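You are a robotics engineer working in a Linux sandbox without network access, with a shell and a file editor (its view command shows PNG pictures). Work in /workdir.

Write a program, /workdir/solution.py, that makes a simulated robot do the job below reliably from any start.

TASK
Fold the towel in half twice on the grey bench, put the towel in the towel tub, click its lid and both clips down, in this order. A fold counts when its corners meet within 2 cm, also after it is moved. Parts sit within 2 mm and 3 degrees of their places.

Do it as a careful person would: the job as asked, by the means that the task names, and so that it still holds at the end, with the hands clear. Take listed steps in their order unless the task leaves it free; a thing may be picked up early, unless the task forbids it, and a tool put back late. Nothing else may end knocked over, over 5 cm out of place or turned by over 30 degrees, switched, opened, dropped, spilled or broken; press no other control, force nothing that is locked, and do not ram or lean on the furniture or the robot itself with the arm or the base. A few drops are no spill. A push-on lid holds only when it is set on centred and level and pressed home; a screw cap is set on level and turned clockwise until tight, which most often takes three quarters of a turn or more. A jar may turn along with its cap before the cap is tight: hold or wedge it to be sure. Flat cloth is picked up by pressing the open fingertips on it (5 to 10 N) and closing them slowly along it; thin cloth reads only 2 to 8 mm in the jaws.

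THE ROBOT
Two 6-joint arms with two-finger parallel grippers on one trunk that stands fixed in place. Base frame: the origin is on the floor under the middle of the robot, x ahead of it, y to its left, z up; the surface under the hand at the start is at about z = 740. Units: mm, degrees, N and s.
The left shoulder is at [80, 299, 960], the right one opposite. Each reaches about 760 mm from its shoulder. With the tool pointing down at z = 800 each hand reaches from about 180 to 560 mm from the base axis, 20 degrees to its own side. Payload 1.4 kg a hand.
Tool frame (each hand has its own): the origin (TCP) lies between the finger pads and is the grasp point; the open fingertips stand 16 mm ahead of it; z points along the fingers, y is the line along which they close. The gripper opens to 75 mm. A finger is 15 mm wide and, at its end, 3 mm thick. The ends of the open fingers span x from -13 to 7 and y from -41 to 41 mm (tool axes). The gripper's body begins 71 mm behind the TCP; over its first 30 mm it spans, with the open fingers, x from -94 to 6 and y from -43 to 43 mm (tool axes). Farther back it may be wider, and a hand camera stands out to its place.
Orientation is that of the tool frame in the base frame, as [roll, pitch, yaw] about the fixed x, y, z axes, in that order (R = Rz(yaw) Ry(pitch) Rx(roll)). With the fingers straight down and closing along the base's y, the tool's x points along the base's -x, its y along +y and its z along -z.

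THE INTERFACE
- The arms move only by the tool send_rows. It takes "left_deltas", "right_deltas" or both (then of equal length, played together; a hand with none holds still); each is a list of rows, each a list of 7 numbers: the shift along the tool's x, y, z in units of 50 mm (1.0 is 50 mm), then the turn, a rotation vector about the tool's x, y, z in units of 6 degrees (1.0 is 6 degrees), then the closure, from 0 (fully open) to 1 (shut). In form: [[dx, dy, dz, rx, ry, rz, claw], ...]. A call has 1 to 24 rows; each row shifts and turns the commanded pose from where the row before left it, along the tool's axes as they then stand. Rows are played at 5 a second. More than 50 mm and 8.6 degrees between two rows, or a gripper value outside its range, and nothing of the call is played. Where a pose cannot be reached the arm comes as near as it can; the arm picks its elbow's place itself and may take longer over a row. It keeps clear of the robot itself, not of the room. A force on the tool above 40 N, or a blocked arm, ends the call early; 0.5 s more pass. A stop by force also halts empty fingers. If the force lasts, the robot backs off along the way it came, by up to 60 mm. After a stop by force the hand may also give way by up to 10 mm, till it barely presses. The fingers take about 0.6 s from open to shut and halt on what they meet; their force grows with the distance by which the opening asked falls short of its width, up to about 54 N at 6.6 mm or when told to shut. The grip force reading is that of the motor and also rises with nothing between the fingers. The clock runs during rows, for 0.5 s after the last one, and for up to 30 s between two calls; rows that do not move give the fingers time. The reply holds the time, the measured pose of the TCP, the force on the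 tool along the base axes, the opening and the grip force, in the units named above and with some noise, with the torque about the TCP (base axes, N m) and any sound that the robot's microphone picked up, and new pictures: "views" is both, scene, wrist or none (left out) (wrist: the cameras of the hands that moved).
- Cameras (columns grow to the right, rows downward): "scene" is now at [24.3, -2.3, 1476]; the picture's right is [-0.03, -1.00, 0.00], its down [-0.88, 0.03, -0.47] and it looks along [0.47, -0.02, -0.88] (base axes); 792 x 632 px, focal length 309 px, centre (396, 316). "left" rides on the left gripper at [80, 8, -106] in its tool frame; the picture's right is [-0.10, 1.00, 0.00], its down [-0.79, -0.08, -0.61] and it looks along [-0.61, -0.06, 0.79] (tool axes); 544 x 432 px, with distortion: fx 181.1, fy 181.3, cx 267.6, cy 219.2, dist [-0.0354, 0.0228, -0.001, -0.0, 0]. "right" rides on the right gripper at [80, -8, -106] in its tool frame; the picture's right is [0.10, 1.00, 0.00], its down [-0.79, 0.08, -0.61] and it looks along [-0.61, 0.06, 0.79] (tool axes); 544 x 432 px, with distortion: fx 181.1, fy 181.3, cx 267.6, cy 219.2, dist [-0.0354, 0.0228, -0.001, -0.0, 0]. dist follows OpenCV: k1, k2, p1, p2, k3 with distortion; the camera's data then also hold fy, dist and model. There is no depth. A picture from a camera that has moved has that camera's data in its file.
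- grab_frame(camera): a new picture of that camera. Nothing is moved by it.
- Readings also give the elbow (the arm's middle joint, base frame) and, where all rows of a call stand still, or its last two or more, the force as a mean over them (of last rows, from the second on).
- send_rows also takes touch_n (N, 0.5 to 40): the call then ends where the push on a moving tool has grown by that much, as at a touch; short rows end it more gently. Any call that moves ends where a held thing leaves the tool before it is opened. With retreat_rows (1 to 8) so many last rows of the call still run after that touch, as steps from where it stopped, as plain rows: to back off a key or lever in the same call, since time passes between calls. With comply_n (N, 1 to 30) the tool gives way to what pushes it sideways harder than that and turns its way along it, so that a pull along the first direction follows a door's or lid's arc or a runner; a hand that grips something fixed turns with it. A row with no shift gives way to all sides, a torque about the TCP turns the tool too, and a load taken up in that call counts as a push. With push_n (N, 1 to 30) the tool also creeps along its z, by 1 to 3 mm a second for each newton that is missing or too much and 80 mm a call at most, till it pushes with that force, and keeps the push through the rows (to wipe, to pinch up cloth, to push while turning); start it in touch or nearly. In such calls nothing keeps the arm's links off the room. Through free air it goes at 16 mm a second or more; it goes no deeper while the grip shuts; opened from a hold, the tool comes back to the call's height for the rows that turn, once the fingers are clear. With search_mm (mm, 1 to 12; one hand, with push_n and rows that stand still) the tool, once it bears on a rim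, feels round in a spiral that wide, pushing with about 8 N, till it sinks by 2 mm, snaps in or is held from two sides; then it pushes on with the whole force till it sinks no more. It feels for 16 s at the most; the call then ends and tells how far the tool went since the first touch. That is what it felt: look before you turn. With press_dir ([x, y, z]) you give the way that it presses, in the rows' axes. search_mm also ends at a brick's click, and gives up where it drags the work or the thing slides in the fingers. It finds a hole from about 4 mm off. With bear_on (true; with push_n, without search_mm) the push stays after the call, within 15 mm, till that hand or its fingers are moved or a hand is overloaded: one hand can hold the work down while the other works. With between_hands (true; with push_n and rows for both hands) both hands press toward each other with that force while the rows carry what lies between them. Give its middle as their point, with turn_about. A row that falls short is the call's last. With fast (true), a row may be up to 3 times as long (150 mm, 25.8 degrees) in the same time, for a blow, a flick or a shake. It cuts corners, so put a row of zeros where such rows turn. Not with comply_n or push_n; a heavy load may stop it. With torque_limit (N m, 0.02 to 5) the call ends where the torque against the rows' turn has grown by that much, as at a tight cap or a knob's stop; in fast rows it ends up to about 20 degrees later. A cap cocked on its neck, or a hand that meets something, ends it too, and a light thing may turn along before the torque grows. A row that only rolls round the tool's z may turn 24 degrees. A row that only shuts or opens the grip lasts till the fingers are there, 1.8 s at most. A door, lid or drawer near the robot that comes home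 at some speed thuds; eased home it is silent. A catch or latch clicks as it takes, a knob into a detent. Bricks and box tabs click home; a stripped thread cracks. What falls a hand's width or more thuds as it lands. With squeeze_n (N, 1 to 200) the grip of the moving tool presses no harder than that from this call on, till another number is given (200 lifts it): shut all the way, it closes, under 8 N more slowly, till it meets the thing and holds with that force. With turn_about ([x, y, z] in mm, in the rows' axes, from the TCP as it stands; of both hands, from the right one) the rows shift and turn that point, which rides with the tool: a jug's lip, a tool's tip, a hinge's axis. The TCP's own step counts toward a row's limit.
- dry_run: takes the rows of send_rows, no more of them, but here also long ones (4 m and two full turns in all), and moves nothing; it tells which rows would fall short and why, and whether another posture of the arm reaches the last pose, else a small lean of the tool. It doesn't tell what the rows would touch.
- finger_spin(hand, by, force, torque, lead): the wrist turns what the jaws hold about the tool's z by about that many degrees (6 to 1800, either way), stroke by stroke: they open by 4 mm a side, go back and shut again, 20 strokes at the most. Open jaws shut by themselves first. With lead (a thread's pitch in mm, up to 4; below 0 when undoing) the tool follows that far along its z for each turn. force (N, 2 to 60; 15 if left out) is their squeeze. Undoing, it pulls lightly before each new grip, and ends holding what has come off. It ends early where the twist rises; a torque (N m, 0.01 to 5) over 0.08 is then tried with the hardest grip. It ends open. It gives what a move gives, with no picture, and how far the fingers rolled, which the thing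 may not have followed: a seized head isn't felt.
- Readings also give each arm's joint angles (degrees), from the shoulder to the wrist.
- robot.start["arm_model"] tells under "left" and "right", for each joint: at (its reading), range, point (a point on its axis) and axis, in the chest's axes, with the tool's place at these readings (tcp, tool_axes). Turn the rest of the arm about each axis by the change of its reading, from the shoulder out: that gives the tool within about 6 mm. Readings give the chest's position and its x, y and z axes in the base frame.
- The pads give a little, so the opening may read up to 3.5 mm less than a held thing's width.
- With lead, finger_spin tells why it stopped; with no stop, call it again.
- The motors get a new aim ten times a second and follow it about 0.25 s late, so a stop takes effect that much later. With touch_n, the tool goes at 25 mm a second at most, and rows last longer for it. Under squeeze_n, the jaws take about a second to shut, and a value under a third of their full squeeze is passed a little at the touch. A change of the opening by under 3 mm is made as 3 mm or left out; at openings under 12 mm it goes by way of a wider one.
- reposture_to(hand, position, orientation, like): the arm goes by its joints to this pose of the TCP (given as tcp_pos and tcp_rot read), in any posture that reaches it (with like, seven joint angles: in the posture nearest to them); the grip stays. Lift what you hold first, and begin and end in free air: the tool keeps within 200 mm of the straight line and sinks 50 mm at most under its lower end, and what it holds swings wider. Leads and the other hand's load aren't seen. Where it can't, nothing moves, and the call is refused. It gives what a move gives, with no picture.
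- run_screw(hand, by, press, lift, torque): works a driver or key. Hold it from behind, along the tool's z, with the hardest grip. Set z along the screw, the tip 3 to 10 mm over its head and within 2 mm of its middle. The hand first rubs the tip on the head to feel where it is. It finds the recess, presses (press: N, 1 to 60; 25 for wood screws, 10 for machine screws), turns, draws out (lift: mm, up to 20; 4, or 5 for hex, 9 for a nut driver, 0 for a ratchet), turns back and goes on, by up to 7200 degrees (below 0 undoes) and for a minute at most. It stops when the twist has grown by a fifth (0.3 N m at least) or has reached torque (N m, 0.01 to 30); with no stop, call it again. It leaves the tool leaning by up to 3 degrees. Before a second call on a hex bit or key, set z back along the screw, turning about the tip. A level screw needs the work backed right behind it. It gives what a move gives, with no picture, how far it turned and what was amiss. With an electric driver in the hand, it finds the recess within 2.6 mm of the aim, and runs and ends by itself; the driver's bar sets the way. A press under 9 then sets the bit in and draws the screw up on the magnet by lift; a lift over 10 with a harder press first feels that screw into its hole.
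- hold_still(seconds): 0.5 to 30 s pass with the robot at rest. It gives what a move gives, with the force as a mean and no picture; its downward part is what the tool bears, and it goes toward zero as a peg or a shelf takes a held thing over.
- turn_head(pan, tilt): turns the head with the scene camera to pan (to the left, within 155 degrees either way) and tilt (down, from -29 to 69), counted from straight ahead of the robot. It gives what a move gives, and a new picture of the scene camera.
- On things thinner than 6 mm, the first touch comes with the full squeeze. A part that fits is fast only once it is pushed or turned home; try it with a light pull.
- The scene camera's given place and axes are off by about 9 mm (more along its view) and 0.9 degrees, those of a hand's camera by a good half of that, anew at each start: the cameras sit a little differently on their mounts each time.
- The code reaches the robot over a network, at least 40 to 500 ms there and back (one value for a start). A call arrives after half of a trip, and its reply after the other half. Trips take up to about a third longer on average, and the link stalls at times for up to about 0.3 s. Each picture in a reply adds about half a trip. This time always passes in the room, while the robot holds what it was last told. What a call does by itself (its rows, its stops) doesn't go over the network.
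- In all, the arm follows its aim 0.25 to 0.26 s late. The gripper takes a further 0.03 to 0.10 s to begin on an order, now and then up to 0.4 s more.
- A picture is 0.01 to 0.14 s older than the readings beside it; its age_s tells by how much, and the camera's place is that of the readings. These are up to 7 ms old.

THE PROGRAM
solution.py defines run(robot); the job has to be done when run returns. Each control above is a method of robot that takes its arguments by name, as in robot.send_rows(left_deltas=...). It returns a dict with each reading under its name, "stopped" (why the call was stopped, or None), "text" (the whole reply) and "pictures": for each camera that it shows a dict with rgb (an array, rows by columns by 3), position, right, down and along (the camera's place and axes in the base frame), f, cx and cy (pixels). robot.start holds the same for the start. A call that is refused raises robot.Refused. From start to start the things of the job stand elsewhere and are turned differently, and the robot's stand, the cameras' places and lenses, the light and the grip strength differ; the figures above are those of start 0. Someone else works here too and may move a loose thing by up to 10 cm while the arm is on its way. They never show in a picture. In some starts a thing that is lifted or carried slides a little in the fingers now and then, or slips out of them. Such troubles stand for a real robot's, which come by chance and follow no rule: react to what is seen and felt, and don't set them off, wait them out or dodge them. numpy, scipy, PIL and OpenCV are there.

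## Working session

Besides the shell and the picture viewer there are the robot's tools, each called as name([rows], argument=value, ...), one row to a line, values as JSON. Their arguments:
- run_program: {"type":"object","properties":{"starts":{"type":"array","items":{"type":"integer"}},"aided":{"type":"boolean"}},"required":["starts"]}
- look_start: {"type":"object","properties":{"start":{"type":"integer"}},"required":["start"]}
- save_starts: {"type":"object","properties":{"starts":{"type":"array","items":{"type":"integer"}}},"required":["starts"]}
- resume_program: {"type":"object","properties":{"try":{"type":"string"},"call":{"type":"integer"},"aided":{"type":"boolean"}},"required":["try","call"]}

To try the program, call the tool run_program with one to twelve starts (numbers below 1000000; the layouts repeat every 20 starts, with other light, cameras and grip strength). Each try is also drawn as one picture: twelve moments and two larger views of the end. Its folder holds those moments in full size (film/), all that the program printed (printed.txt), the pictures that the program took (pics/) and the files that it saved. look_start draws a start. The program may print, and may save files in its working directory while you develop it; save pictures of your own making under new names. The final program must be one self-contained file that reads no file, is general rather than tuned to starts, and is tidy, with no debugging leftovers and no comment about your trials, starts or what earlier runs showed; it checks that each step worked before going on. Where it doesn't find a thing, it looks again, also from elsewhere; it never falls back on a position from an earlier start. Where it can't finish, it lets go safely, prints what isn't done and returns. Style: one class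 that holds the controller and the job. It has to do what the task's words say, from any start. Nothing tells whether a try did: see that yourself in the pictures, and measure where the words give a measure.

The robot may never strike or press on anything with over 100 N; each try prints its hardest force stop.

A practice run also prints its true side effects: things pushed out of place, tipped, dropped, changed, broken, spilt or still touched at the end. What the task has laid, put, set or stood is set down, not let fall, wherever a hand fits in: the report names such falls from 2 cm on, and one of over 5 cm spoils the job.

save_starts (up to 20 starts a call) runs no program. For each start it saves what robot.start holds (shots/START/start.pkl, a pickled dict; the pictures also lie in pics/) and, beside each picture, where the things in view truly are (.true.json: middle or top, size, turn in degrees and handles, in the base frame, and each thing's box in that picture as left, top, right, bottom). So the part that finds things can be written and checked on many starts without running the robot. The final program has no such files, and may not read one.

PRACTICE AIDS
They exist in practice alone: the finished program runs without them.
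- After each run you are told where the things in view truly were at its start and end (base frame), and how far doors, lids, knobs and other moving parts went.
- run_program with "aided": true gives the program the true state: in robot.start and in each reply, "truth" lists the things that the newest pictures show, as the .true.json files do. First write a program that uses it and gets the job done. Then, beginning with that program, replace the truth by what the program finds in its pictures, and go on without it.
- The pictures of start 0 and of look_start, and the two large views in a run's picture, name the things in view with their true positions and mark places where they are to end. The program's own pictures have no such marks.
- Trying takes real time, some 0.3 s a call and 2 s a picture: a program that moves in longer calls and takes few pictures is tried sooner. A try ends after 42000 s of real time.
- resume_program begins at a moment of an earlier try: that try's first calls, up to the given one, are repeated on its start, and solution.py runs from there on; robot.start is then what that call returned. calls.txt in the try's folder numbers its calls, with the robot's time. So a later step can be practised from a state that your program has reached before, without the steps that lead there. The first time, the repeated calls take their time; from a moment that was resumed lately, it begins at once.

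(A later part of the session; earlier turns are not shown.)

run_program(starts=[0,1,4,6,7,8,10,12,16,17,19,2], aided=true)

```text
start 0: the program ran to its end; ended at 107 s after 48 calls; force stops 0; side effects: none; picture: runs/010_start0/film.png
truly, at the start (base frame, mm): towel middle [389.0, -105.0, 742.0], its own corners [[247.0, -282.0, 743.0], [527.0, -281.0, 741.0], [538.0, 70.0, 741.0], [243.0, 71.0, 741.0]], 95% lying open; grey bench top [469.0, 350.0, 740.0], turned -90.0 degrees; towel tub top [608.0, 284.0, 744.0], turned -103.0 degrees; towel tub middle [608.0, 284.0, 769.0], turned -103.0 degrees; blue tub lid middle [340.0, 230.0, 758.0], turned 95.0 degrees; right tub clip middle [328.0, 362.0, 754.0], turned to 99.8 degrees (shut 0.0, open 100.0); left tub clip middle [352.0, 98.0, 754.0], turned to 99.8 degrees (shut 0.0, open 100.0); crumpled t-shirt middle [372.0, 545.0, 770.0], its own corners (two of the hem, then the upper outer ends) [[295.0, 565.0, 742.0], [361.0, 516.0, 744.0], [360.0, 459.0, 741.0], [317.0, 634.0, 741.0]], the middle of its top edge [471.0, 520.0, 749.0], 18% lying open
truly, at the end (base frame, mm): towel middle [411.0, 6.0, 751.0], its own corners [[316.0, 6.0, 743.0], [366.0, 47.0, 741.0], [319.0, -4.0, 743.0], [336.0, -13.0, 744.0]], 23% lying open; towel tub middle [608.0, 284.0, 769.0], turned -103.0 degrees; blue tub lid middle [340.0, 230.0, 758.0], turned 95.0 degrees; left tub clip middle [352.0, 98.0, 754.0], turned to 99.8 degrees (shut 0.0, open 100.0); mailer leaflet middle [618.0, -10.0, 503.0], turned -90.0 degrees
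truly, parts that move: right tub clip turns from 0 (shut) to 100 (open) degrees: 99.8 at the start, 99.8 to 99.8 on the way, 99.8 at the end; left tub clip turns from 0 (shut) to 100 (open) degrees: 99.8 at the start, 99.8 to 99.8 on the way, 99.8 at the end

start 1: the program ran to its end; ended at 93 s after 47 calls; force stops 0; side effects: none; picture: runs/010_start1/film.png
truly, at the start (base frame, mm): towel middle [389.0, -105.0, 742.0], its own corners [[247.0, -282.0, 743.0], [527.0, -281.0, 741.0], [538.0, 70.0, 741.0], [243.0, 71.0, 741.0]], 95% lying open; grey bench top [469.0, 350.0, 740.0], turned -90.0 degrees; towel tub top [600.0, 241.0, 744.0], turned -95.0 degrees; towel tub middle [600.0, 241.0, 769.0], turned -95.0 degrees; blue tub lid middle [337.0, 254.0, 758.0], turned -92.0 degrees; right tub clip middle [333.0, 121.0, 754.0], turned to 99.9 degrees (shut 0.0, open 100.0); left tub clip middle [340.0, 386.0, 754.0], turned to 99.9 degrees (shut 0.0, open 100.0); crumpled t-shirt middle [372.0, 545.0, 770.0], its own corners (two of the hem, then the upper outer ends) [[295.0, 565.0, 742.0], [361.0, 516.0, 744.0], [360.0, 459.0, 741.0], [317.0, 634.0, 741.0]], the middle of its top edge [471.0, 520.0, 749.0], 18% lying open
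truly, at the end (base frame, mm): towel middle [435.0, 50.0, 752.0], its own corners [[380.0, 7.0, 743.0], [367.0, 65.0, 741.0], [319.0, 7.0, 741.0], [356.0, -15.0, 745.0]], 22% lying open; towel tub top [600.0, 241.0, 744.0], turned -95.0 degrees; towel tub middle [600.0, 241.0, 769.0], turned -95.0 degrees; blue tub lid middle [337.0, 254.0, 758.0], turned -92.0 degrees; right tub clip middle [333.0, 121.0, 754.0], turned to 99.9 degrees (shut 0.0, open 100.0); mailer leaflet middle [618.0, -10.0, 503.0], turned -90.0 degrees
truly, parts that move: right tub clip turns from 0 (shut) to 100 (open) degrees: 99.9 at the start, 99.9 to 99.9 on the way, 99.9 at the end; left tub clip turns from 0 (shut) to 100 (open) degrees: 99.9 at the start, 99.9 to 99.9 on the way, 99.9 at the end

start 4: the program ran to its end; ended at 90 s after 47 calls; force stops 0; side effects: none; picture: runs/010_start4/film.png
truly, at the start (base frame, mm): towel middle [389.0, -155.0, 742.0], its own corners [[247.0, -332.0, 743.0], [527.0, -331.0, 741.0], [538.0, 20.0, 741.0], [243.0, 21.0, 741.0]], 95% lying open; grey bench top [469.0, 300.0, 740.0], turned -90.0 degrees; towel tub top [599.0, 161.0, 744.0], turned 96.0 degrees; towel tub middle [599.0, 161.0, 769.0], turned 96.0 degrees; blue tub lid middle [336.0, 170.0, 758.0], turned -86.0 degrees; crumpled t-shirt middle [372.0, 495.0, 770.0], its own corners (two of the hem, then the upper outer ends) [[295.0, 515.0, 742.0], [361.0, 466.0, 744.0], [360.0, 409.0, 741.0], [317.0, 584.0, 741.0]], the middle of its top edge [471.0, 470.0, 749.0], 18% lying open; right tub clip middle [345.0, 38.0, 754.0], turned to 99.9 degrees (shut 0.0, open 100.0); left tub clip middle [328.0, 303.0, 754.0], turned to 99.9 degrees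 (shut 0.0, open 100.0); folded orange t-shirt middle [372.0, 785.0, 771.0], turned -89.0 degrees; folded orange t-shirt middle [381.0, 778.0, 750.0], turned -91.0 degrees
truly, at the end (base frame, mm): towel middle [382.0, -5.0, 758.0], its own corners [[417.0, -29.0, 741.0], [485.0, 44.0, 741.0], [296.0, 33.0, 741.0], [290.0, -8.0, 741.0]], 21% lying open; grey bench top [469.0, 300.0, 740.0], turned -90.0 degrees; towel tub top [621.0, 179.0, 744.0], turned 88.0 degrees; towel tub middle [621.0, 179.0, 769.0], turned 88.0 degrees; blue tub lid middle [341.0, 170.0, 758.0], turned -85.0 degrees; right tub clip middle [352.0, 38.0, 748.0], turned to 73.1 degrees (shut 0.0, open 100.0); left tub clip middle [330.0, 303.0, 754.0], turned to 99.9 degrees (shut 0.0, open 100.0); mailer leaflet middle [618.0, -60.0, 503.0], turned -90.0 degrees
truly, parts that move: right tub clip turns from 0 (shut) to 100 (open) degrees: 99.9 at the start, 69.6 to 99.9 on the way, 73.1 at the end; left tub clip turns from 0 (shut) to 100 (open) degrees: 99.9 at the start, 99.9 to 99.9 on the way, 99.9 at the end

start 6: the program ran to its end; ended at 102 s after 47 calls; force stops 0; side effects: none; picture: runs/010_start6/film.png
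truly, at the start (base frame, mm): towel middle [389.0, -155.0, 742.0], its own corners [[247.0, -332.0, 743.0], [527.0, -331.0, 741.0], [538.0, 20.0, 741.0], [243.0, 21.0, 741.0]], 95% lying open; grey bench top [469.0, 300.0, 740.0], turned -90.0 degrees; towel tub top [614.0, 160.0, 744.0], turned 168.0 degrees; towel tub middle [614.0, 160.0, 769.0], turned 168.0 degrees; blue tub lid middle [332.0, 173.0, 758.0], turned -92.0 degrees; right tub clip middle [327.0, 40.0, 754.0], turned to 99.9 degrees (shut 0.0, open 100.0); left tub clip middle [337.0, 305.0, 754.0], turned to 99.9 degrees (shut 0.0, open 100.0); crumpled t-shirt middle [372.0, 495.0, 770.0], its own corners (two of the hem, then the upper outer ends) [[295.0, 515.0, 742.0], [361.0, 466.0, 744.0], [360.0, 409.0, 741.0], [317.0, 584.0, 741.0]], the middle of its top edge [471.0, 470.0, 749.0], 18% lying open
truly, at the end (base frame, mm): towel middle [373.0, -62.0, 753.0], its own corners [[395.0, -137.0, 741.0], [430.0, -97.0, 741.0], [262.0, -64.0, 741.0], [329.0, -104.0, 742.0]], 26% lying open; towel tub top [614.0, 160.0, 744.0], turned 168.0 degrees; towel tub middle [614.0, 160.0, 769.0], turned 168.0 degrees; blue tub lid middle [332.0, 174.0, 758.0], turned -92.0 degrees; right tub clip middle [327.0, 41.0, 753.0], turned to 93.6 degrees (shut 0.0, open 100.0); left tub clip middle [337.0, 306.0, 754.0], turned to 99.9 degrees (shut 0.0, open 100.0); mailer leaflet middle [618.0, -60.0, 503.0], turned -90.0 degrees
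truly, parts that move: right tub clip turns from 0 (shut) to 100 (open) degrees: 99.9 at the start, 93.6 to 99.9 on the way, 93.6 at the end; left tub clip turns from 0 (shut) to 100 (open) degrees: 99.9 at the start, 99.9 to 99.9 on the way, 99.9 at the end

start 7: the program ran to its end; ended at 100 s after 47 calls; force stops 0; side effects: none; picture: runs/010_start7/film.png
truly, at the start (base frame, mm): towel middle [389.0, -155.0, 742.0], its own corners [[247.0, -332.0, 743.0], [527.0, -331.0, 741.0], [538.0, 20.0, 741.0], [243.0, 21.0, 741.0]], 95% lying open; grey bench top [469.0, 300.0, 740.0], turned -90.0 degrees; towel tub top [595.0, 138.0, 744.0], turned -3.0 degrees; towel tub middle [595.0, 138.0, 769.0], turned -3.0 degrees; blue tub lid middle [339.0, 156.0, 758.0], turned -94.0 degrees; right tub clip middle [331.0, 24.0, 754.0], turned to 99.9 degrees (shut 0.0, open 100.0); left tub clip middle [347.0, 289.0, 754.0], turned to 99.9 degrees (shut 0.0, open 100.0); crumpled t-shirt middle [372.0, 495.0, 770.0], its own corners (two of the hem, then the upper outer ends) [[295.0, 515.0, 742.0], [361.0, 466.0, 744.0], [360.0, 409.0, 741.0], [317.0, 584.0, 741.0]], the middle of its top edge [471.0, 470.0, 749.0], 18% lying open
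truly, at the end (base frame, mm): towel middle [377.0, -18.0, 754.0], its own corners [[505.0, -10.0, 741.0], [505.0, 8.0, 741.0], [229.0, -18.0, 743.0], [240.0, -20.0, 741.0]], 28% lying open; towel tub middle [596.0, 163.0, 769.0], turned -2.0 degrees; blue tub lid middle [339.0, 156.0, 758.0], turned -94.0 degrees; right tub clip middle [331.0, 23.0, 753.0], turned to 94.3 degrees (shut 0.0, open 100.0); left tub clip middle [347.0, 288.0, 754.0], turned to 99.9 degrees (shut 0.0, open 100.0)
truly, parts that move: right tub clip turns from 0 (shut) to 100 (open) degrees: 99.9 at the start, 94.3 to 99.9 on the way, 94.3 at the end; left tub clip turns from 0 (shut) to 100 (open) degrees: 99.9 at the start, 99.9 to 99.9 on the way, 99.9 at the end

start 8: the program ran to its end; ended at 101 s after 49 calls; force stops 0; side effects: none; picture: runs/010_start8/film.png
truly, at the start (base frame, mm): towel middle [413.0, -111.0, 742.0], its own corners [[268.0, -286.0, 743.0], [549.0, -289.0, 741.0], [564.0, 62.0, 741.0], [269.0, 67.0, 741.0]], 94% lying open; grey bench top [469.0, 300.0, 740.0], turned -90.0 degrees; towel tub top [602.0, 266.0, 744.0], turned -3.0 degrees; towel tub middle [602.0, 266.0, 769.0], turned -3.0 degrees; blue tub lid middle [335.0, 210.0, 758.0], turned -97.0 degrees; crumpled t-shirt middle [372.0, 495.0, 770.0], its own corners (two of the hem, then the upper outer ends) [[295.0, 515.0, 742.0], [361.0, 466.0, 744.0], [360.0, 409.0, 741.0], [317.0, 584.0, 741.0]], the middle of its top edge [471.0, 470.0, 749.0], 18% lying open; right tub clip middle [319.0, 79.0, 754.0], turned to 99.9 degrees (shut 0.0, open 100.0); left tub clip middle [351.0, 342.0, 754.0], turned to 99.9 degrees (shut 0.0, open 100.0); folded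 orange t-shirt middle [372.0, 785.0, 771.0], turned -89.0 degrees; folded orange t-shirt middle [381.0, 778.0, 750.0], turned -91.0 degrees
truly, at the end (base frame, mm): towel middle [355.0, 41.0, 758.0], its own corners [[303.0, 30.0, 778.0], [496.0, 35.0, 741.0], [219.0, 44.0, 741.0], [224.0, -1.0, 741.0]], 32% lying open; grey bench top [469.0, 300.0, 740.0], turned -90.0 degrees; towel tub top [596.0, 266.0, 744.0], turned -4.0 degrees; towel tub middle [596.0, 266.0, 769.0], turned -4.0 degrees; blue tub lid middle [335.0, 210.0, 758.0], turned -97.0 degrees; left tub clip middle [351.0, 342.0, 754.0], turned to 99.8 degrees (shut 0.0, open 100.0)
truly, parts that move: right tub clip turns from 0 (shut) to 100 (open) degrees: 99.9 at the start, 99.8 to 99.9 on the way, 99.8 at the end; left tub clip turns from 0 (shut) to 100 (open) degrees: 99.9 at the start, 99.8 to 99.9 on the way, 99.8 at the end

start 10: the program ran to its end; ended at 104 s after 49 calls; force stops 0; side effects: none; picture: runs/010_start10/film.png
truly, at the start (base frame, mm): towel middle [401.0, -167.0, 742.0], its own corners [[258.0, -343.0, 743.0], [539.0, -343.0, 741.0], [550.0, 8.0, 741.0], [255.0, 10.0, 741.0]], 93% lying open; grey bench top [469.0, 300.0, 740.0], turned -90.0 degrees; towel tub top [584.0, 193.0, 744.0], turned 93.0 degrees; towel tub middle [584.0, 193.0, 769.0], turned 93.0 degrees; blue tub lid middle [340.0, 162.0, 758.0], turned -87.0 degrees; right tub clip middle [347.0, 30.0, 754.0], turned to 99.9 degrees (shut 0.0, open 100.0); left tub clip middle [334.0, 294.0, 754.0], turned to 99.9 degrees (shut 0.0, open 100.0); crumpled t-shirt middle [372.0, 495.0, 770.0], its own corners (two of the hem, then the upper outer ends)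 [[295.0, 515.0, 742.0], [361.0, 466.0, 744.0], [360.0, 409.0, 741.0], [317.0, 584.0, 741.0]], the middle of its top edge [471.0, 470.0, 749.0], 18% lying open
truly, at the end (base frame, mm): towel middle [414.0, -22.0, 750.0], its own corners [[531.0, -50.0, 741.0], [487.0, 16.0, 741.0], [362.0, -25.0, 741.0], [362.0, -53.0, 741.0]], 21% lying open; towel tub top [602.0, 192.0, 744.0], turned 86.0 degrees; towel tub middle [602.0, 192.0, 769.0], turned 86.0 degrees; blue tub lid middle [350.0, 162.0, 758.0], turned -85.0 degrees; right tub clip middle [362.0, 30.0, 747.0], turned to 69.7 degrees (shut 0.0, open 100.0); left tub clip middle [338.0, 294.0, 754.0], turned to 99.9 degrees (shut 0.0, open 100.0); mailer leaflet middle [618.0, -60.0, 503.0], turned -90.0 degrees
truly, parts that move: right tub clip turns from 0 (shut) to 100 (open) degrees: 99.9 at the start, 69.5 to 99.9 on the way, 69.7 at the end; left tub clip turns from 0 (shut) to 100 (open) degrees: 99.9 at the start, 99.9 to 99.9 on the way, 99.9 at the end

start 12: the program ran to its end; ended at 102 s after 47 calls; force stops 0; side effects: none; picture: runs/010_start12/film.png
truly, at the start (base frame, mm): towel middle [360.0, -105.0, 742.0], its own corners [[204.0, -270.0, 743.0], [483.0, -292.0, 741.0], [522.0, 57.0, 741.0], [228.0, 82.0, 741.0]], 94% lying open; grey bench top [469.0, 350.0, 740.0], turned -90.0 degrees; towel tub top [602.0, 313.0, 744.0], turned -81.0 degrees; towel tub middle [602.0, 313.0, 769.0], turned -81.0 degrees; blue tub lid middle [350.0, 229.0, 758.0], turned -92.0 degrees; left tub clip middle [355.0, 362.0, 754.0], turned to 99.9 degrees (shut 0.0, open 100.0); right tub clip middle [345.0, 97.0, 754.0], turned to 99.9 degrees (shut 0.0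, open 100.0); crumpled t-shirt middle [372.0, 545.0, 770.0], its own corners (two of the hem, then the upper outer ends) [[295.0, 565.0, 742.0], [361.0, 516.0, 744.0], [360.0, 459.0, 741.0], [317.0, 634.0, 741.0]], the middle of its top edge [471.0, 520.0, 749.0], 18% lying open
truly, at the end (base frame, mm): towel middle [423.0, 48.0, 752.0], its own corners [[343.0, 59.0, 758.0], [331.0, 84.0, 760.0], [325.0, 38.0, 741.0], [334.0, -9.0, 741.0]], 21% lying open; towel tub middle [602.0, 313.0, 769.0], turned -81.0 degrees; blue tub lid middle [350.0, 230.0, 758.0], turned -92.0 degrees; right tub clip middle [345.0, 97.0, 754.0], turned to 99.1 degrees (shut 0.0, open 100.0); left tub clip middle [355.0, 362.0, 754.0], turned to 99.9 degrees (shut 0.0, open 100.0); mailer leaflet middle [618.0, -10.0, 503.0], turned -90.0 degrees
truly, parts that move: left tub clip turns from 0 (shut) to 100 (open) degrees: 99.9 at the start, 99.9 to 99.9 on the way, 99.9 at the end; right tub clip turns from 0 (shut) to 100 (open) degrees: 99.9 at the start, 99.1 to 99.9 on the way, 99.1 at the end

start 16: the program ran to its end; ended at 97 s after 47 calls; force stops 0; side effects: none; picture: runs/010_start16/film.png
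truly, at the start (base frame, mm): towel middle [395.0, -116.0, 742.0], its own corners [[253.0, -294.0, 743.0], [534.0, -292.0, 741.0], [543.0, 59.0, 741.0], [248.0, 59.0, 741.0]], 93% lying open; grey bench top [469.0, 350.0, 740.0], turned -90.0 degrees; towel tub top [600.0, 267.0, 744.0], turned -85.0 degrees; towel tub middle [600.0, 267.0, 769.0], turned -85.0 degrees; blue tub lid middle [336.0, 231.0, 758.0], turned 84.0 degrees; left tub clip middle [322.0, 99.0, 754.0], turned to 99.8 degrees (shut 0.0, open 100.0); right tub clip middle [350.0, 363.0, 754.0], turned to 99.8 degrees (shut 0.0, open 100.0); crumpled t-shirt middle [372.0, 545.0, 770.0], its own corners (two of the hem, then the upper outer ends) [[295.0, 565.0, 742.0], [361.0, 516.0, 744.0], [360.0, 459.0, 741.0], [317.0, 634.0, 741.0]], the middle of its top edge [471.0, 520.0, 749.0], 18% lying open
truly, at the end (base frame, mm): towel middle [383.0, -11.0, 753.0], its own corners [[500.0, 9.0, 741.0], [504.0, 25.0, 741.0], [272.0, 33.0, 743.0], [274.0, 30.0, 741.0]], 23% lying open; towel tub middle [616.0, 273.0, 769.0], turned -85.0 degrees; blue tub lid middle [336.0, 231.0, 758.0], turned 84.0 degrees; left tub clip middle [322.0, 99.0, 754.0], turned to 99.8 degrees (shut 0.0, open 100.0); mailer leaflet middle [618.0, -10.0, 503.0], turned -90.0 degrees
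truly, parts that move: left tub clip turns from 0 (shut) to 100 (open) degrees: 99.8 at the start, 99.8 to 99.8 on the way, 99.8 at the end; right tub clip turns from 0 (shut) to 100 (open) degrees: 99.8 at the start, 99.8 to 99.8 on the way, 99.8 at the end

start 17: the program ran to its end; ended at 123 s after 48 calls; force stops 0; side effects: none; picture: runs/010_start17/film.png
truly, at the start (base frame, mm): towel middle [428.0, -167.0, 742.0], its own corners [[268.0, -328.0, 743.0], [547.0, -357.0, 741.0], [594.0, -9.0, 741.0], [301.0, 23.0, 741.0]], 94% lying open; grey bench top [469.0, 250.0, 740.0], turned -90.0 degrees; towel tub top [607.0, 186.0, 744.0], turned -84.0 degrees; towel tub middle [607.0, 186.0, 769.0], turned -84.0 degrees; blue tub lid middle [346.0, 156.0, 758.0], turned -89.0 degrees; crumpled t-shirt middle [372.0, 445.0, 770.0], its own corners (two of the hem, then the upper outer ends) [[295.0, 465.0, 742.0], [361.0, 416.0, 744.0], [360.0, 359.0, 741.0], [317.0, 534.0, 741.0]], the middle of its top edge [471.0, 420.0, 749.0], 18% lying open; right tub clip middle [349.0, 23.0, 754.0], turned to 99.9 degrees (shut 0.0, open 100.0); left tub clip middle [343.0, 288.0, 754.0], turned to 99.9 degrees (shut 0.0, open 100.0); folded orange t-shirt middle [372.0, 735.0, 771.0], turned -89.0 degrees; folded orange t-shirt middle [381.0, 728.0, 750.0], turned -91.0 degrees
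truly, at the end (base frame, mm): towel middle [347.0, -17.0, 758.0], its own corners [[366.0, -17.0, 741.0], [498.0, 11.0, 741.0], [344.0, 60.0, 754.0], [278.0, -22.0, 741.0]], 32% lying open; grey bench top [469.0, 250.0, 740.0], turned -90.0 degrees; towel tub top [607.0, 186.0, 744.0], turned -84.0 degrees; towel tub middle [607.0, 186.0, 769.0], turned -84.0 degrees; blue tub lid middle [346.0, 156.0, 758.0], turned -89.0 degrees; left tub clip middle [343.0, 288.0, 754.0], turned to 99.8 degrees (shut 0.0, open 100.0)
truly, parts that move: right tub clip turns from 0 (shut) to 100 (open) degrees: 99.9 at the start, 69.7 to 100 on the way, 69.7 at the end; left tub clip turns from 0 (shut) to 100 (open) degrees: 99.9 at the start, 99.8 to 99.9 on the way, 99.8 at the end

start 19: the program ran to its end; ended at 118 s after 50 calls; force stops 0; side effects: none; picture: runs/010_start19/film.png
truly, at the start (base frame, mm): towel middle [370.0, -190.0, 742.0], its own corners [[233.0, -372.0, 743.0], [513.0, -362.0, 741.0], [513.0, -11.0, 741.0], [218.0, -19.0, 741.0]], 94% lying open; grey bench top [469.0, 250.0, 740.0], turned -90.0 degrees; towel tub top [620.0, 154.0, 744.0], turned -92.0 degrees; towel tub middle [620.0, 154.0, 769.0], turned -92.0 degrees; blue tub lid middle [355.0, 149.0, 758.0], turned -92.0 degrees; right tub clip middle [351.0, 17.0, 754.0], turned to 99.9 degrees (shut 0.0, open 100.0); left tub clip middle [359.0, 282.0, 754.0], turned to 99.9 degrees (shut 0.0, open 100.0); crumpled t-shirt middle [372.0, 445.0, 770.0], its own corners (two of the hem, then the upper outer ends) [[295.0, 465.0, 742.0], [361.0, 416.0, 744.0], [360.0, 359.0, 741.0], [317.0, 534.0, 741.0]], the middle of its top edge [471.0, 420.0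, 749.0], 18% lying open
truly, at the end (base frame, mm): towel middle [434.0, -6.0, 753.0], its own corners [[345.0, -22.0, 760.0], [331.0, -5.0, 753.0], [339.0, 18.0, 771.0], [353.0, 16.0, 766.0]], 25% lying open; grey bench top [469.0, 250.0, 740.0], turned -90.0 degrees; towel tub top [620.0, 154.0, 744.0], turned -92.0 degrees; towel tub middle [620.0, 154.0, 769.0], turned -92.0 degrees; blue tub lid middle [353.0, 154.0, 758.0], turned -93.0 degrees; right tub clip middle [346.0, 22.0, 752.0], turned to 90.7 degrees (shut 0.0, open 100.0); left tub clip middle [359.0, 287.0, 754.0], turned to 99.8 degrees (shut 0.0, open 100.0)
truly, parts that move: right tub clip turns from 0 (shut) to 100 (open) degrees: 99.9 at the start, 90.7 to 100 on the way, 90.7 at the end; left tub clip turns from 0 (shut) to 100 (open) degrees: 99.9 at the start, 99.8 to 99.9 on the way, 99.8 at the end

start 2: the program ran to its end; ended at 100 s after 47 calls; force stops 0; side effects: none; picture: runs/010_start2/film.png
truly, at the start (base frame, mm): towel middle [339.0, -205.0, 742.0], its own corners [[197.0, -382.0, 743.0], [477.0, -381.0, 741.0], [488.0, -30.0, 741.0], [193.0, -29.0, 741.0]], 95% lying open; grey bench top [419.0, 250.0, 740.0], turned -90.0 degrees; towel tub top [569.0, 120.0, 744.0], turned 92.0 degrees; towel tub middle [569.0, 120.0, 769.0], turned 92.0 degrees; blue tub lid middle [284.0, 181.0, 758.0], turned -87.0 degrees; crumpled t-shirt middle [322.0, 445.0, 770.0], its own corners (two of the hem, then the upper outer ends) [[245.0, 465.0, 742.0], [311.0, 416.0, 744.0], [310.0, 359.0, 741.0], [267.0, 534.0, 741.0]], the middle of its top edge [421.0, 420.0, 749.0], 18% lying open; left tub clip middle [278.0, 313.0, 754.0],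 turned to 99.9 degrees (shut 0.0, open 100.0); right tub clip middle [290.0, 49.0, 754.0], turned to 99.9 degrees (shut 0.0, open 100.0); folded orange t-shirt middle [322.0, 735.0, 771.0], turned -89.0 degrees; folded orange t-shirt middle [331.0, 728.0, 750.0], turned -91.0 degrees
truly, at the end (base frame, mm): towel middle [409.0, -41.0, 749.0], its own corners [[326.0, -85.0, 749.0], [335.0, -50.0, 750.0], [338.0, -2.0, 742.0], [277.0, -36.0, 741.0]], 31% lying open; towel tub top [584.0, 139.0, 744.0], turned 93.0 degrees; towel tub middle [584.0, 139.0, 769.0], turned 93.0 degrees; blue tub lid middle [284.0, 181.0, 758.0], turned -87.0 degrees; right tub clip middle [290.0, 49.0, 754.0], turned to 99.8 degrees (shut 0.0, open 100.0); left tub clip middle [278.0, 313.0, 754.0], turned to 99.9 degrees (shut 0.0, open 100.0)
truly, parts that move: left tub clip turns from 0 (shut) to 100 (open) degrees: 99.9 at the start, 99.9 to 99.9 on the way, 99.9 at the end; right tub clip turns from 0 (shut) to 100 (open) degrees: 99.9 at the start, 99.8 to 99.9 on the way, 99.8 at the end
```

```bash
cd /workdir; for s in 0 1 4 6 7 8 10 12 16 17 19 2; do echo "== $s"; grep -E "^TW|unreach|>>" runs/010_start$s/log.txt | sed -E 's/\[\[.*\]\] d01,32,03,12://; s/ t[0-9]+ r[0-9]+//; s/^TW //; s/top [0-9.]+ //' | grep -vE "half|laid" | cut -c1-70 | tr '\n' '|'; echo; done
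```

```text
== 0
#6 smooth  294 295 352 358 0.99 op 49.6 75.0|#9 pinch  241 244 357 357 0.83 op 2.5 2.2|   >> 13 ['right hand out of reach, approached as far as the arm can: |#13 hang  26 25 356 355 0.13 op 2.2 2.2|   >> 15 ['left hand out of reach, approached as far as the arm can: r|   >> 16 ['left hand out of reach, approached as far as the arm can: r|#16 fold1  28 22 349 355 0.39 op 30.4 30.1|#23 pinch  48 20 327 323 0.35 op 2.2 7.8|unreachable right [400.9 -67.4 743. ]|unreachable right [400.9 -67.4 830. ]|unreachable right [370.9 -57.4 920. ]|unreachable right [272.6 -57.4 935. ]|#28 hang  44 12 27 69 0.1 op 2.2 7.4|unreachable right [287.6 -57.4 910. ]|unreachable right [352.6 -57.4 870. ]|   >> 31 ['right hand out of reach, approached as far as the arm can: |#32 fold2  58 22 22 90 0.16 op 30.1 30.4|   >> 37 ['stopped in row 5 (left hand): the held thing left the tool;|#37 pinch  57 23 28 93 0.17 op 15.5 30.4|#38 pinch  56 24 28 93 0.17 op 6.8 30.4|#42 hang  53 19 25 75 0.12 op 2.5 30.4|#46 moved  64 19 27 69 0.23 op 39.4 30.4|
== 1
#6 smooth  293 296 354 358 0.99 op 40.3 75.0|#9 pinch  262 261 358 357 0.89 op 1.9 1.9|   >> 13 ['right hand out of reach, approached as far as the arm can: |#13 hang  13 7 355 357 0.14 op 1.9 1.9|   >> 15 ['right hand out of reach, approached as far as the arm can: |   >> 16 ['left hand out of reach, approached as far as the arm can: r|#16 fold1  20 8 348 348 0.33 op 30.1 30.1|#23 pinch  20 8 343 346 0.33 op 0.0 3.4|unreachable right [374.3 -15.7 920. ]|unreachable right [279.4 -15.7 935. ]|   >> 28 ['right hand out of reach, approached as far as the arm can: |#28 hang  37 25 27 58 0.1 op 0.0 3.1|unreachable right [294.4 -15.7 910. ]|unreachable right [359.4 -15.7 864. ]|   >> 31 ['right hand out of reach, approached as far as the arm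 can: |#32 fold2  40 33 36 55 0.15 op 30.1 30.1|#37 pinch  55 36 39 56 0.15 op 2.2 30.1|#41 hang  54 43 27 64 0.12 op 2.2 30.1|#45 moved  59 43 32 75 0.22 op 40.3 30.1|
== 4
#6 smooth  295 295 352 358 0.99 op 59.0 75.0|#9 pinch  229 264 357 359 0.85 op 2.0 2.5|#13 hang  10 31 347 358 0.15 op 2.0 2.5|   >> 15 ['left hand out of reach, approached as far as the arm can: r|   >> 16 ['left hand out of reach, approached as far as the arm can: r|#16 fold1  76 41 323 350 0.28 op 30.0 29.5|#23 pinch  76 41 323 350 0.28 op 0.0 0.0|unreachable right [401.2 -65.1 743. ]|unreachable right [401.2 -65.1 830. ]|unreachable right [371.2 -55.1 920. ]|unreachable right [269.2 -55.1 935. ]|#28 hang  76 41 323 350 0.28 op 0.0 0.0|unreachable right [284.2 -55.1 910. ]|unreachable right [349.2 -55.1 857.5]|unreachable right [456.7 -55.1 752. ]|unreachable right [466.7 -55.1 750. ]|unreachable right [501.7 -55.1 760. ]|unreachable right [501.7 -55.1 805. ]|#32 fold2  80 41 325 349 0.28 op 30.0 30.0|#37 pinch  90 42 320 337 0.27 op 3.5 30.0|#41 hang  90 41 143 142 0.11 op 3.2 30.0|#45 moved  99 41 128 189 0.21 op 40.2 30.0|
== 6
#6 smooth  295 295 352 357 0.99 op 50.1 75.0|#9 pinch  241 245 357 358 0.85 op 2.7 2.4|#13 hang  18 28 357 358 0.13 op 2.7 2.4|   >> 15 ['left hand out of reach, approached as far as the arm can: r|   >> 16 ['left hand out of reach, approached as far as the arm can: r|#16 fold1  18 19 342 343 0.33 op 29.7 29.4|#23 pinch  17 18 340 341 0.34 op 0.0 1.2|unreachable right [383.8 -88.3 743. ]|unreachable right [383.8 -88.3 830. ]|unreachable right [353.8 -78.3 920. ]|unreachable right [271.4 -78.3 935. ]|   >> 28 ['right hand out of reach, approached as far as the arm can: |#28 hang  43 96 59 155 0.17 op 0.0 1.5|unreachable right [286.4 -78.3 910. ]|unreachable right [351.4 -78.3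 870. ]|   >> 31 ['right hand out of reach, approached as far as the arm can: |#32 fold2  53 96 69 170 0.24 op 30.0 30.3|#37 pinch  53 78 73 172 0.25 op 1.5 30.3|   >> 39 ['stopped in row 5 (left hand): the held thing left the tool;|#41 hang  53 78 73 171 0.26 op 0.0 30.3|#45 moved  53 78 73 171 0.26 op 39.9 30.3|
== 7
#6 smooth  294 296 352 358 0.99 op 40.2 75.0|#9 pinch  261 259 355 356 0.89 op 1.8 1.8|   >> 13 ['right hand out of reach, approached as far as the arm can: |#13 hang  14 13 355 356 0.1 op 1.8 1.8|   >> 15 ['left hand out of reach, approached as far as the arm can: r|#16 fold1  16 10 350 355 0.34 op 30.0 29.7|#23 pinch  16 10 349 354 0.34 op 0.0 0.0|   >> 26 ['stopped in row 9 (left hand): the held thing left the tool;|unreachable right [372.3 -58.2 920. ]|unreachable right [275.2 -58.2 935. ]|   >> 28 ['right hand out of reach, approached as far as the arm can: |#28 hang  16 10 349 354 0.34 op 0.0 0.0|unreachable right [290.2 -58.2 910. ]|unreachable right [355.2 -58.2 864. ]|   >> 31 ['right hand out of reach, approached as far as the arm can: |#32 fold2  16 10 349 354 0.34 op 30.0 30.0|#37 pinch  16 10 348 352 0.32 op 3.6 30.0|#41 hang  21 11 189 175 0.12 op 3.6 30.0|#45 moved  18 11 265 277 0.28 op 39.6 30.0|
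== 8
#6 smooth  294 296 353 357 0.99 op 60.1 74.9|#9 pinch  214 259 357 357 0.8 op 8.3 2.5|   >> 13 ['right hand out of reach, approached as far as the arm can: |#13 hang  38 17 325 346 0.14 op 2.2 2.2|   >> 15 ['right hand out of reach, approached as far as the arm can: |   >> 16 ['right hand out of reach, approached as far as the arm can: |#16 fold1  35 36 308 330 0.31 op 30.2 30.2|   >> 21 ['right hand out of reach, approached as far as the arm can: |   >> 22 ['right hand out of reach, approached as far as the arm can: |   >> 23 ['right hand out of reach, approached as far as the arm can: |#23 pinch  35 36 308 330 0.31 op 70.9 70.9|   >> 24 ['right hand out of reach, approached as far as the arm can: |#24 pinch  35 33 309 331 0.31 op 70.9 70.9|   >> 25 ['right hand out of reach, approached as far as the arm can: |#25 pinch  36 32 309 328 0.31 op 70.9 70.9|unreachable right [389.3 -21.2 743. ]|unreachable right [389.3 -21.2 830. ]|   >> 28 ['right hand out of reach, approached as far as the arm can: |unreachable right [359.3 -11.2 920. ]|unreachable right [268.1 -11.2 935. ]|   >> 30 ['right hand out of reach, approached as far as the arm can: |#30 hang  37 32 309 326 0.31 op 70.9 70.9|unreachable right [283.1 -11.2 910. ]|unreachable right [348.1 -11.2 857.5]|unreachable right [455.6 -11.2 752. ]|unreachable right [465.6 -11.2 750. ]|   >> 33 ['right hand out of reach, approached as far as the arm can: |unreachable right [500.6 -11.2 760. ]|unreachable right [500.6 -11.2 805. ]|   >> 34 ['right hand out of reach, approached as far as the arm can: |#34 fold2  37 32 309 326 0.31 op 30.6 30.2|#39 pinch  31 45 293 313 0.3 op 4.0 30.2|#43 hang  128 44 77 147 0.17 op 2.5 30.2|#47 moved  196 45 92 277 0.32 op 39.6 30.2|
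== 10
#6 smooth  294 296 352 358 0.99 op 50.0 75.0|   >> 9 ['stopped in row 6 (right hand): the held thing left the tool;|#9 pinch  271 240 356 355 0.87 op 6.6 6.8|#10 pinch  268 238 357 357 0.87 op 2.0 1.8|   >> 14 ['right hand out of reach, approached as far as the arm can: |#14 hang  39 46 346 350 0.13 op 2.0 1.8|   >> 16 ['left hand out of reach, approached as far as the arm can: r|   >> 17 ['left hand out of reach, approached as far as the arm can: r|#17 fold1  42 32 351 349 0.33 op 30.0 29.8|   >> 24 ['stopped in row 2 (right hand): the held thing left the tool|#24 pinch  42 31 351 349 0.34 op 36.0 34.4|#25 pinch  42 31 351 349 0.34 op 0.0 0.0|unreachable right [380.2 -62.4 920. ]|unreachable right [274.5 -62.4 935. ]|#30 hang  42 31 351 349 0.34 op 0.0 0.0|unreachable right [289.5 -62.4 910. ]|unreachable right [354.5 -62.4 870. ]|#34 fold2  42 32 353 351 0.35 op 30.0 30.0|#39 pinch  38 32 322 306 0.33 op 8.0 30.0|#43 hang  47 28 157 175 0.13 op 7.2 30.0|#47 moved  79 28 169 131 0.21 op 40.2 30.0|
== 12
#6 smooth  296 295 354 358 1.0 op 49.0 74.9|#9 pinch  262 255 358 359 0.9 op 9.1 2.2|   >> 13 ['right hand out of reach, approached as far as the arm can: |#13 hang  40 22 353 354 0.13 op 2.6 2.2|   >> 15 ['right hand out of reach, approached as far as the arm can: |   >> 16 ['left hand out of reach, approached as far as the arm can: r|#16 fold1  29 10 355 347 0.35 op 29.8 30.0|#23 pinch  27 10 323 329 0.33 op 0.0 2.6|unreachable right [280.7 -15.4 935. ]|#28 hang  37 27 63 66 0.11 op 0.0 2.6|unreachable right [295.7 -15.4 910. ]|#32 fold2  59 20 64 107 0.21 op 30.0 29.5|#37 pinch  59 21 68 110 0.2 op 6.7 29.5|#41 hang  34 50 71 54 0.1 op 2.9 29.5|#45 moved  27 47 70 50 0.21 op 39.8 29.5|
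== 16
#6 smooth  295 295 353 358 0.99 op 39.8 75.0|#9 pinch  262 263 358 357 0.91 op 2.2 2.2|#13 hang  9 11 357 358 0.12 op 2.2 2.2|   >> 15 ['left hand out of reach, approached as far as the arm can: r|   >> 16 ['left hand out of reach, approached as far as the arm can: r|#16 fold1  8 7 354 355 0.33 op 30.2 30.4|#23 pinch  8 7 354 355 0.33 op 0.0 0.0|unreachable right [367.4 -60.2 920. ]|unreachable right [274.7 -60.2 935. ]|#28 hang  8 7 354 355 0.33 op 0.0 0.0|unreachable right [289.7 -60.2 910. ]|unreachable right [354.7 -60.2 857.5]|#32 fold2  8 7 354 355 0.33 op 30.0 30.0|#37 pinch  14 6 352 346 0.33 op 5.2 30.0|#41 hang  77 4 118 190 0.11 op 3.4 30.0|#45 moved  16 4 226 232 0.23 op 40.4 30.0|
== 17
#6 smooth  293 296 352 357 0.99 op 49.9 75.1|   >> 9 ['stopped in row 9 (left hand): the held thing left the tool; |#9 pinch  267 246 356 355 0.89 op 5.2 5.2|#10 pinch  266 244 356 358 0.88 op 2.0 2.0|   >> 14 ['stopped in row 7 (left hand): the arm was blocked (arm near|#14 hang  29 24 337 354 0.14 op 2.0 2.0|   >> 16 ['right hand out of reach, approached as far as the arm can: |   >> 17 ["left hand out of reach, approached as far as the arm can: r|#17 fold1  8 33 340 343 0.31 op 29.9 29.9|#24 pinch  8 33 338 338 0.31 op 1.7 0.0|unreachable right [276.6 -58.9 935. ]|   >> 29 ['right hand out of reach, approached as far as the arm can: |#29 hang  106 60 173 93 0.2 op 1.7 0.0|unreachable right [291.6 -58.9 910. ]|   >> 32 ['right hand out of reach, approached as far as the arm can: |#33 fold2  88 83 180 93 0.23 op 29.6 29.9|#38 pinch  86 83 219 108 0.26 op 3.2 29.9|#42 hang  149 90 67 176 0.16 op 2.9 29.9|#46 moved  134 106 88 162 0.32 op 39.7 29.9|
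== 19
#6 smooth  294 295 352 358 0.99 op 50.1 75.0|#9 pinch  261 260 357 358 0.89 op 2.0 2.0|   >> 13 ['right hand out of reach, approached as far as the arm can: |#13 hang  36 18 355 355 0.12 op 2.0 2.0|   >> 15 ['stopped in row 3 (left hand): the arm was blocked (arm near|#16 fold1  31 4 349 348 0.29 op 30.0 30.0|   >> 24 ['stopped in row 7 (left hand): the held thing left the tool;|#24 pinch  29 7 301 305 0.25 op 23.5 74.8|#25 pinch  32 11 285 294 0.23 op 7.3 74.8|#27 repinch  36 12 285 297 0.23 op 6.2 74.8|#31 hang  16 22 61 47 0.11 op 5.6 74.8|#35 fold2  48 20 46 18 0.24 op 29.4 74.8|#40 pinch  34 19 38 20 0.23 op 6.2 74.8|#44 hang  19 24 44 41 0.09 op 5.9 74.8|#48 moved  23 15 39 30 0.25 op 40.0 74.8|
== 2
#6 smooth  295 295 352 358 0.99 op 49.9 75.1|#9 pinch  264 260 358 358 0.9 op 2.0 2.3|   >> 13 ['right hand out of reach, approached as far as the arm can: |#13 hang  38 29 355 350 0.16 op 2.0 2.3|   >> 15 ['stopped in row 1 (left hand): the arm was blocked (arm near|   >> 16 ['left hand out of reach, approached as far as the arm can: r|#16 fold1  31 18 330 328 0.38 op 29.9 30.2|#23 pinch  60 26 307 311 0.34 op 3.2 1.4|   >> 26 ['stopped in row 8 (right hand): the held thing left the tool|unreachable right [273.3 -77.4 935. ]|#28 hang  64 25 79 30 0.13 op 3.2 0.9|unreachable right [288.3 -77.4 910. ]|unreachable right [353.3 -77.4 864. ]|#32 fold2  39 43 74 27 0.26 op 29.6 29.9|#37 pinch  37 45 66 30 0.26 op 5.5 29.9|#41 hang  52 65 68 56 0.12 op 2.9 29.9|#45 moved  36 69 69 48 0.31 op 40.0 29.9|
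```

```bash
cd /workdir; ls runs/010_start16/pics runs/010_start16/film; cat runs/010_start16/log.txt | cut -c1-250 | head -40; cat dev/mont.py
```

```text
runs/010_start16/film:
00_0s.png
01_9s.png
02_22s.png
03_30s.png
04_38s.png
05_52s.png
06_52s.png
07_64s.png
08_77s.png
09_84s.png
10_97s.png
11_97s.png

runs/010_start16/pics:
000_left.json
000_left.png
000_right.json
000_right.png
000_scene.json
000_scene.png
002_scene.json
002_scene.png
005_left.json
005_left.png
006_right.json
006_right.png
013_right.json
013_right.png
014_left.json
014_left.png
018_scene.json
018_scene.png
023_scene.json
023_scene.png
024_left.json
024_left.png
025_right.json
025_right.png
030_left.json
030_left.png
031_right.json
031_right.png
033_left.json
033_left.png
036_scene.json
036_scene.png
037_left.json
037_left.png
043_scene.json
043_scene.png
044_left.json
044_left.png
048_left.json
048_left.png
050_left.json
050_left.png
053_scene.json
053_scene.png
054_left.json
054_left.png
059_left.json
059_left.png
060_scene.json
060_scene.png
TW #6 t14 r76 smooth [[287, -309, 743], [582, -290, 741], [559, 68, 741], [264, 44, 741]] d01,32,03,12: 295 295 353 358 top 745.0 0.99 op 39.8 75.0
off [10.8 -5.2 -0. ]
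TW #9 t22 r156 pinch [[304, -310, 744], [566, -289, 741], [540, 68, 741], [277, 47, 741]] d01,32,03,12: 262 263 358 357 top 759.0 0.91 op 2.2 2.2
TW #13 t30 r287 hang [[573, 52, 782], [567, 57, 777], [209, 62, 771], [216, 53, 770]] d01,32,03,12: 9 11 357 358 top 923.0 0.12 op 2.2 2.2
   >> 15 ['left hand out of reach, approached as far as the arm can: row 8 (row 8: the arm would meet the other arm; short by 6.0 mm and 0.0 degrees)']
TW #15 t33 r330 laid [[568, 23, 741], [563, 30, 741], [206, 32, 742], [212, 27, 741]] d01,32,03,12: 8 7 356 357 top 868.0 0.21 op 2.2 2.2
   >> 16 ['left hand out of reach, approached as far as the arm can: row 3 (row 3: the arm would meet the other arm; short by 9.0 mm and 0.0 degrees)']
TW #16 t35 r345 fold1 [[566, 23, 741], [561, 30, 743], [206, 31, 743], [212, 27, 741]] d01,32,03,12: 8 7 354 355 top 765.0 0.33 op 30.2 30.4
TW #23 t45 r427 pinch [[566, 23, 741], [561, 30, 743], [206, 31, 743], [212, 27, 741]] d01,32,03,12: 8 7 354 355 top 765.0 0.33 op 0.0 0.0
TW #26 t48 r468 half [[566, 23, 741], [561, 29, 743], [206, 31, 743], [212, 27, 741]] d01,32,03,12: 8 7 354 355 top 765.0 0.33 op 0.0 0.0
unreachable right [367.4 -60.2 920. ]
unreachable right [274.7 -60.2 935. ]
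TW #28 t52 r480 hang [[566, 23, 741], [561, 29, 743], [206, 31, 743], [212, 27, 741]] d01,32,03,12: 8 7 354 355 top 765.0 0.33 op 0.0 0.0
unreachable right [289.7 -60.2 910. ]
unreachable right [354.7 -60.2 857.5]
TW #31 t58 r507 laid [[566, 23, 741], [561, 30, 743], [206, 31, 743], [212, 27, 741]] d01,32,03,12: 8 7 354 355 top 764.0 0.33 op 0.0 0.0
TW #32 t60 r536 fold2 [[566, 23, 741], [561, 29, 743], [206, 31, 743], [212, 27, 741]] d01,32,03,12: 8 7 354 355 top 765.0 0.33 op 30.0 30.0
crease 597.3473 [397.8 -22.2 746. ]
TW #37 t77 r709 pinch [[570, 31, 742], [559, 24, 748], [213, 28, 743], [218, 25, 741]] d01,32,03,12: 14 6 352 346 top 778.0 0.33 op 5.2 30.0
TW #39 t80 r767 half [[624, 31, 748], [566, 24, 797], [272, 33, 743], [274, 30, 741]] d01,32,03,12: 76 4 350 299 top 842.0 0.3 op 3.4 30.0
TW #41 t84 r844 hang [[267, 46, 858], [276, 30, 933], [272, 33, 743], [274, 30, 741]] d01,32,03,12: 77 4 118 190 top 957.0 0.11 op 3.4 30.0
TW #44 t90 r953 laid [[500, 10, 741], [498, 14, 751], [272, 33, 743], [274, 30, 741]] d01,32,03,12: 10 4 226 226 top 815.0 0.22 op 3.6 30.0
TW #45 t97 r1062 moved [[500, 9, 741], [504, 25, 741], [272, 33, 743], [274, 30, 741]] d01,32,03,12: 16 4 226 232 top 814.0 0.23 op 40.4 30.0
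import sys
from PIL import Image, ImageDraw
# usage: mont.py out cols scale file[:l,t,r,b] ...
out,cols,sc=sys.argv[1],int(sys.argv[2]),float(sys.argv[3]); ims=[]
for a in sys.argv[4:]:
    f,*c=a.split(':'); im=Image.open(f).convert('RGB')
    if c: im=im.crop(tuple(map(int,c[0].split(','))))
    k=sc if len(c)<2 else float(c[1])
    im=im.resize((int(im.width*k),int(im.height*k)),Image.BICUBIC); ImageDraw.Draw(im).text((3,3),f.split('/')[-1],fill='red'); ims.append(im)
w=max(i.width for i in ims);h=max(i.height for i in ims)
W=Image.new('RGB',(w*cols,h*((len(ims)+cols-1)//cols)))
for i,im in enumerate(ims): W.paste(im,(i%cols*w,i//cols*h))
W.save(out)
```

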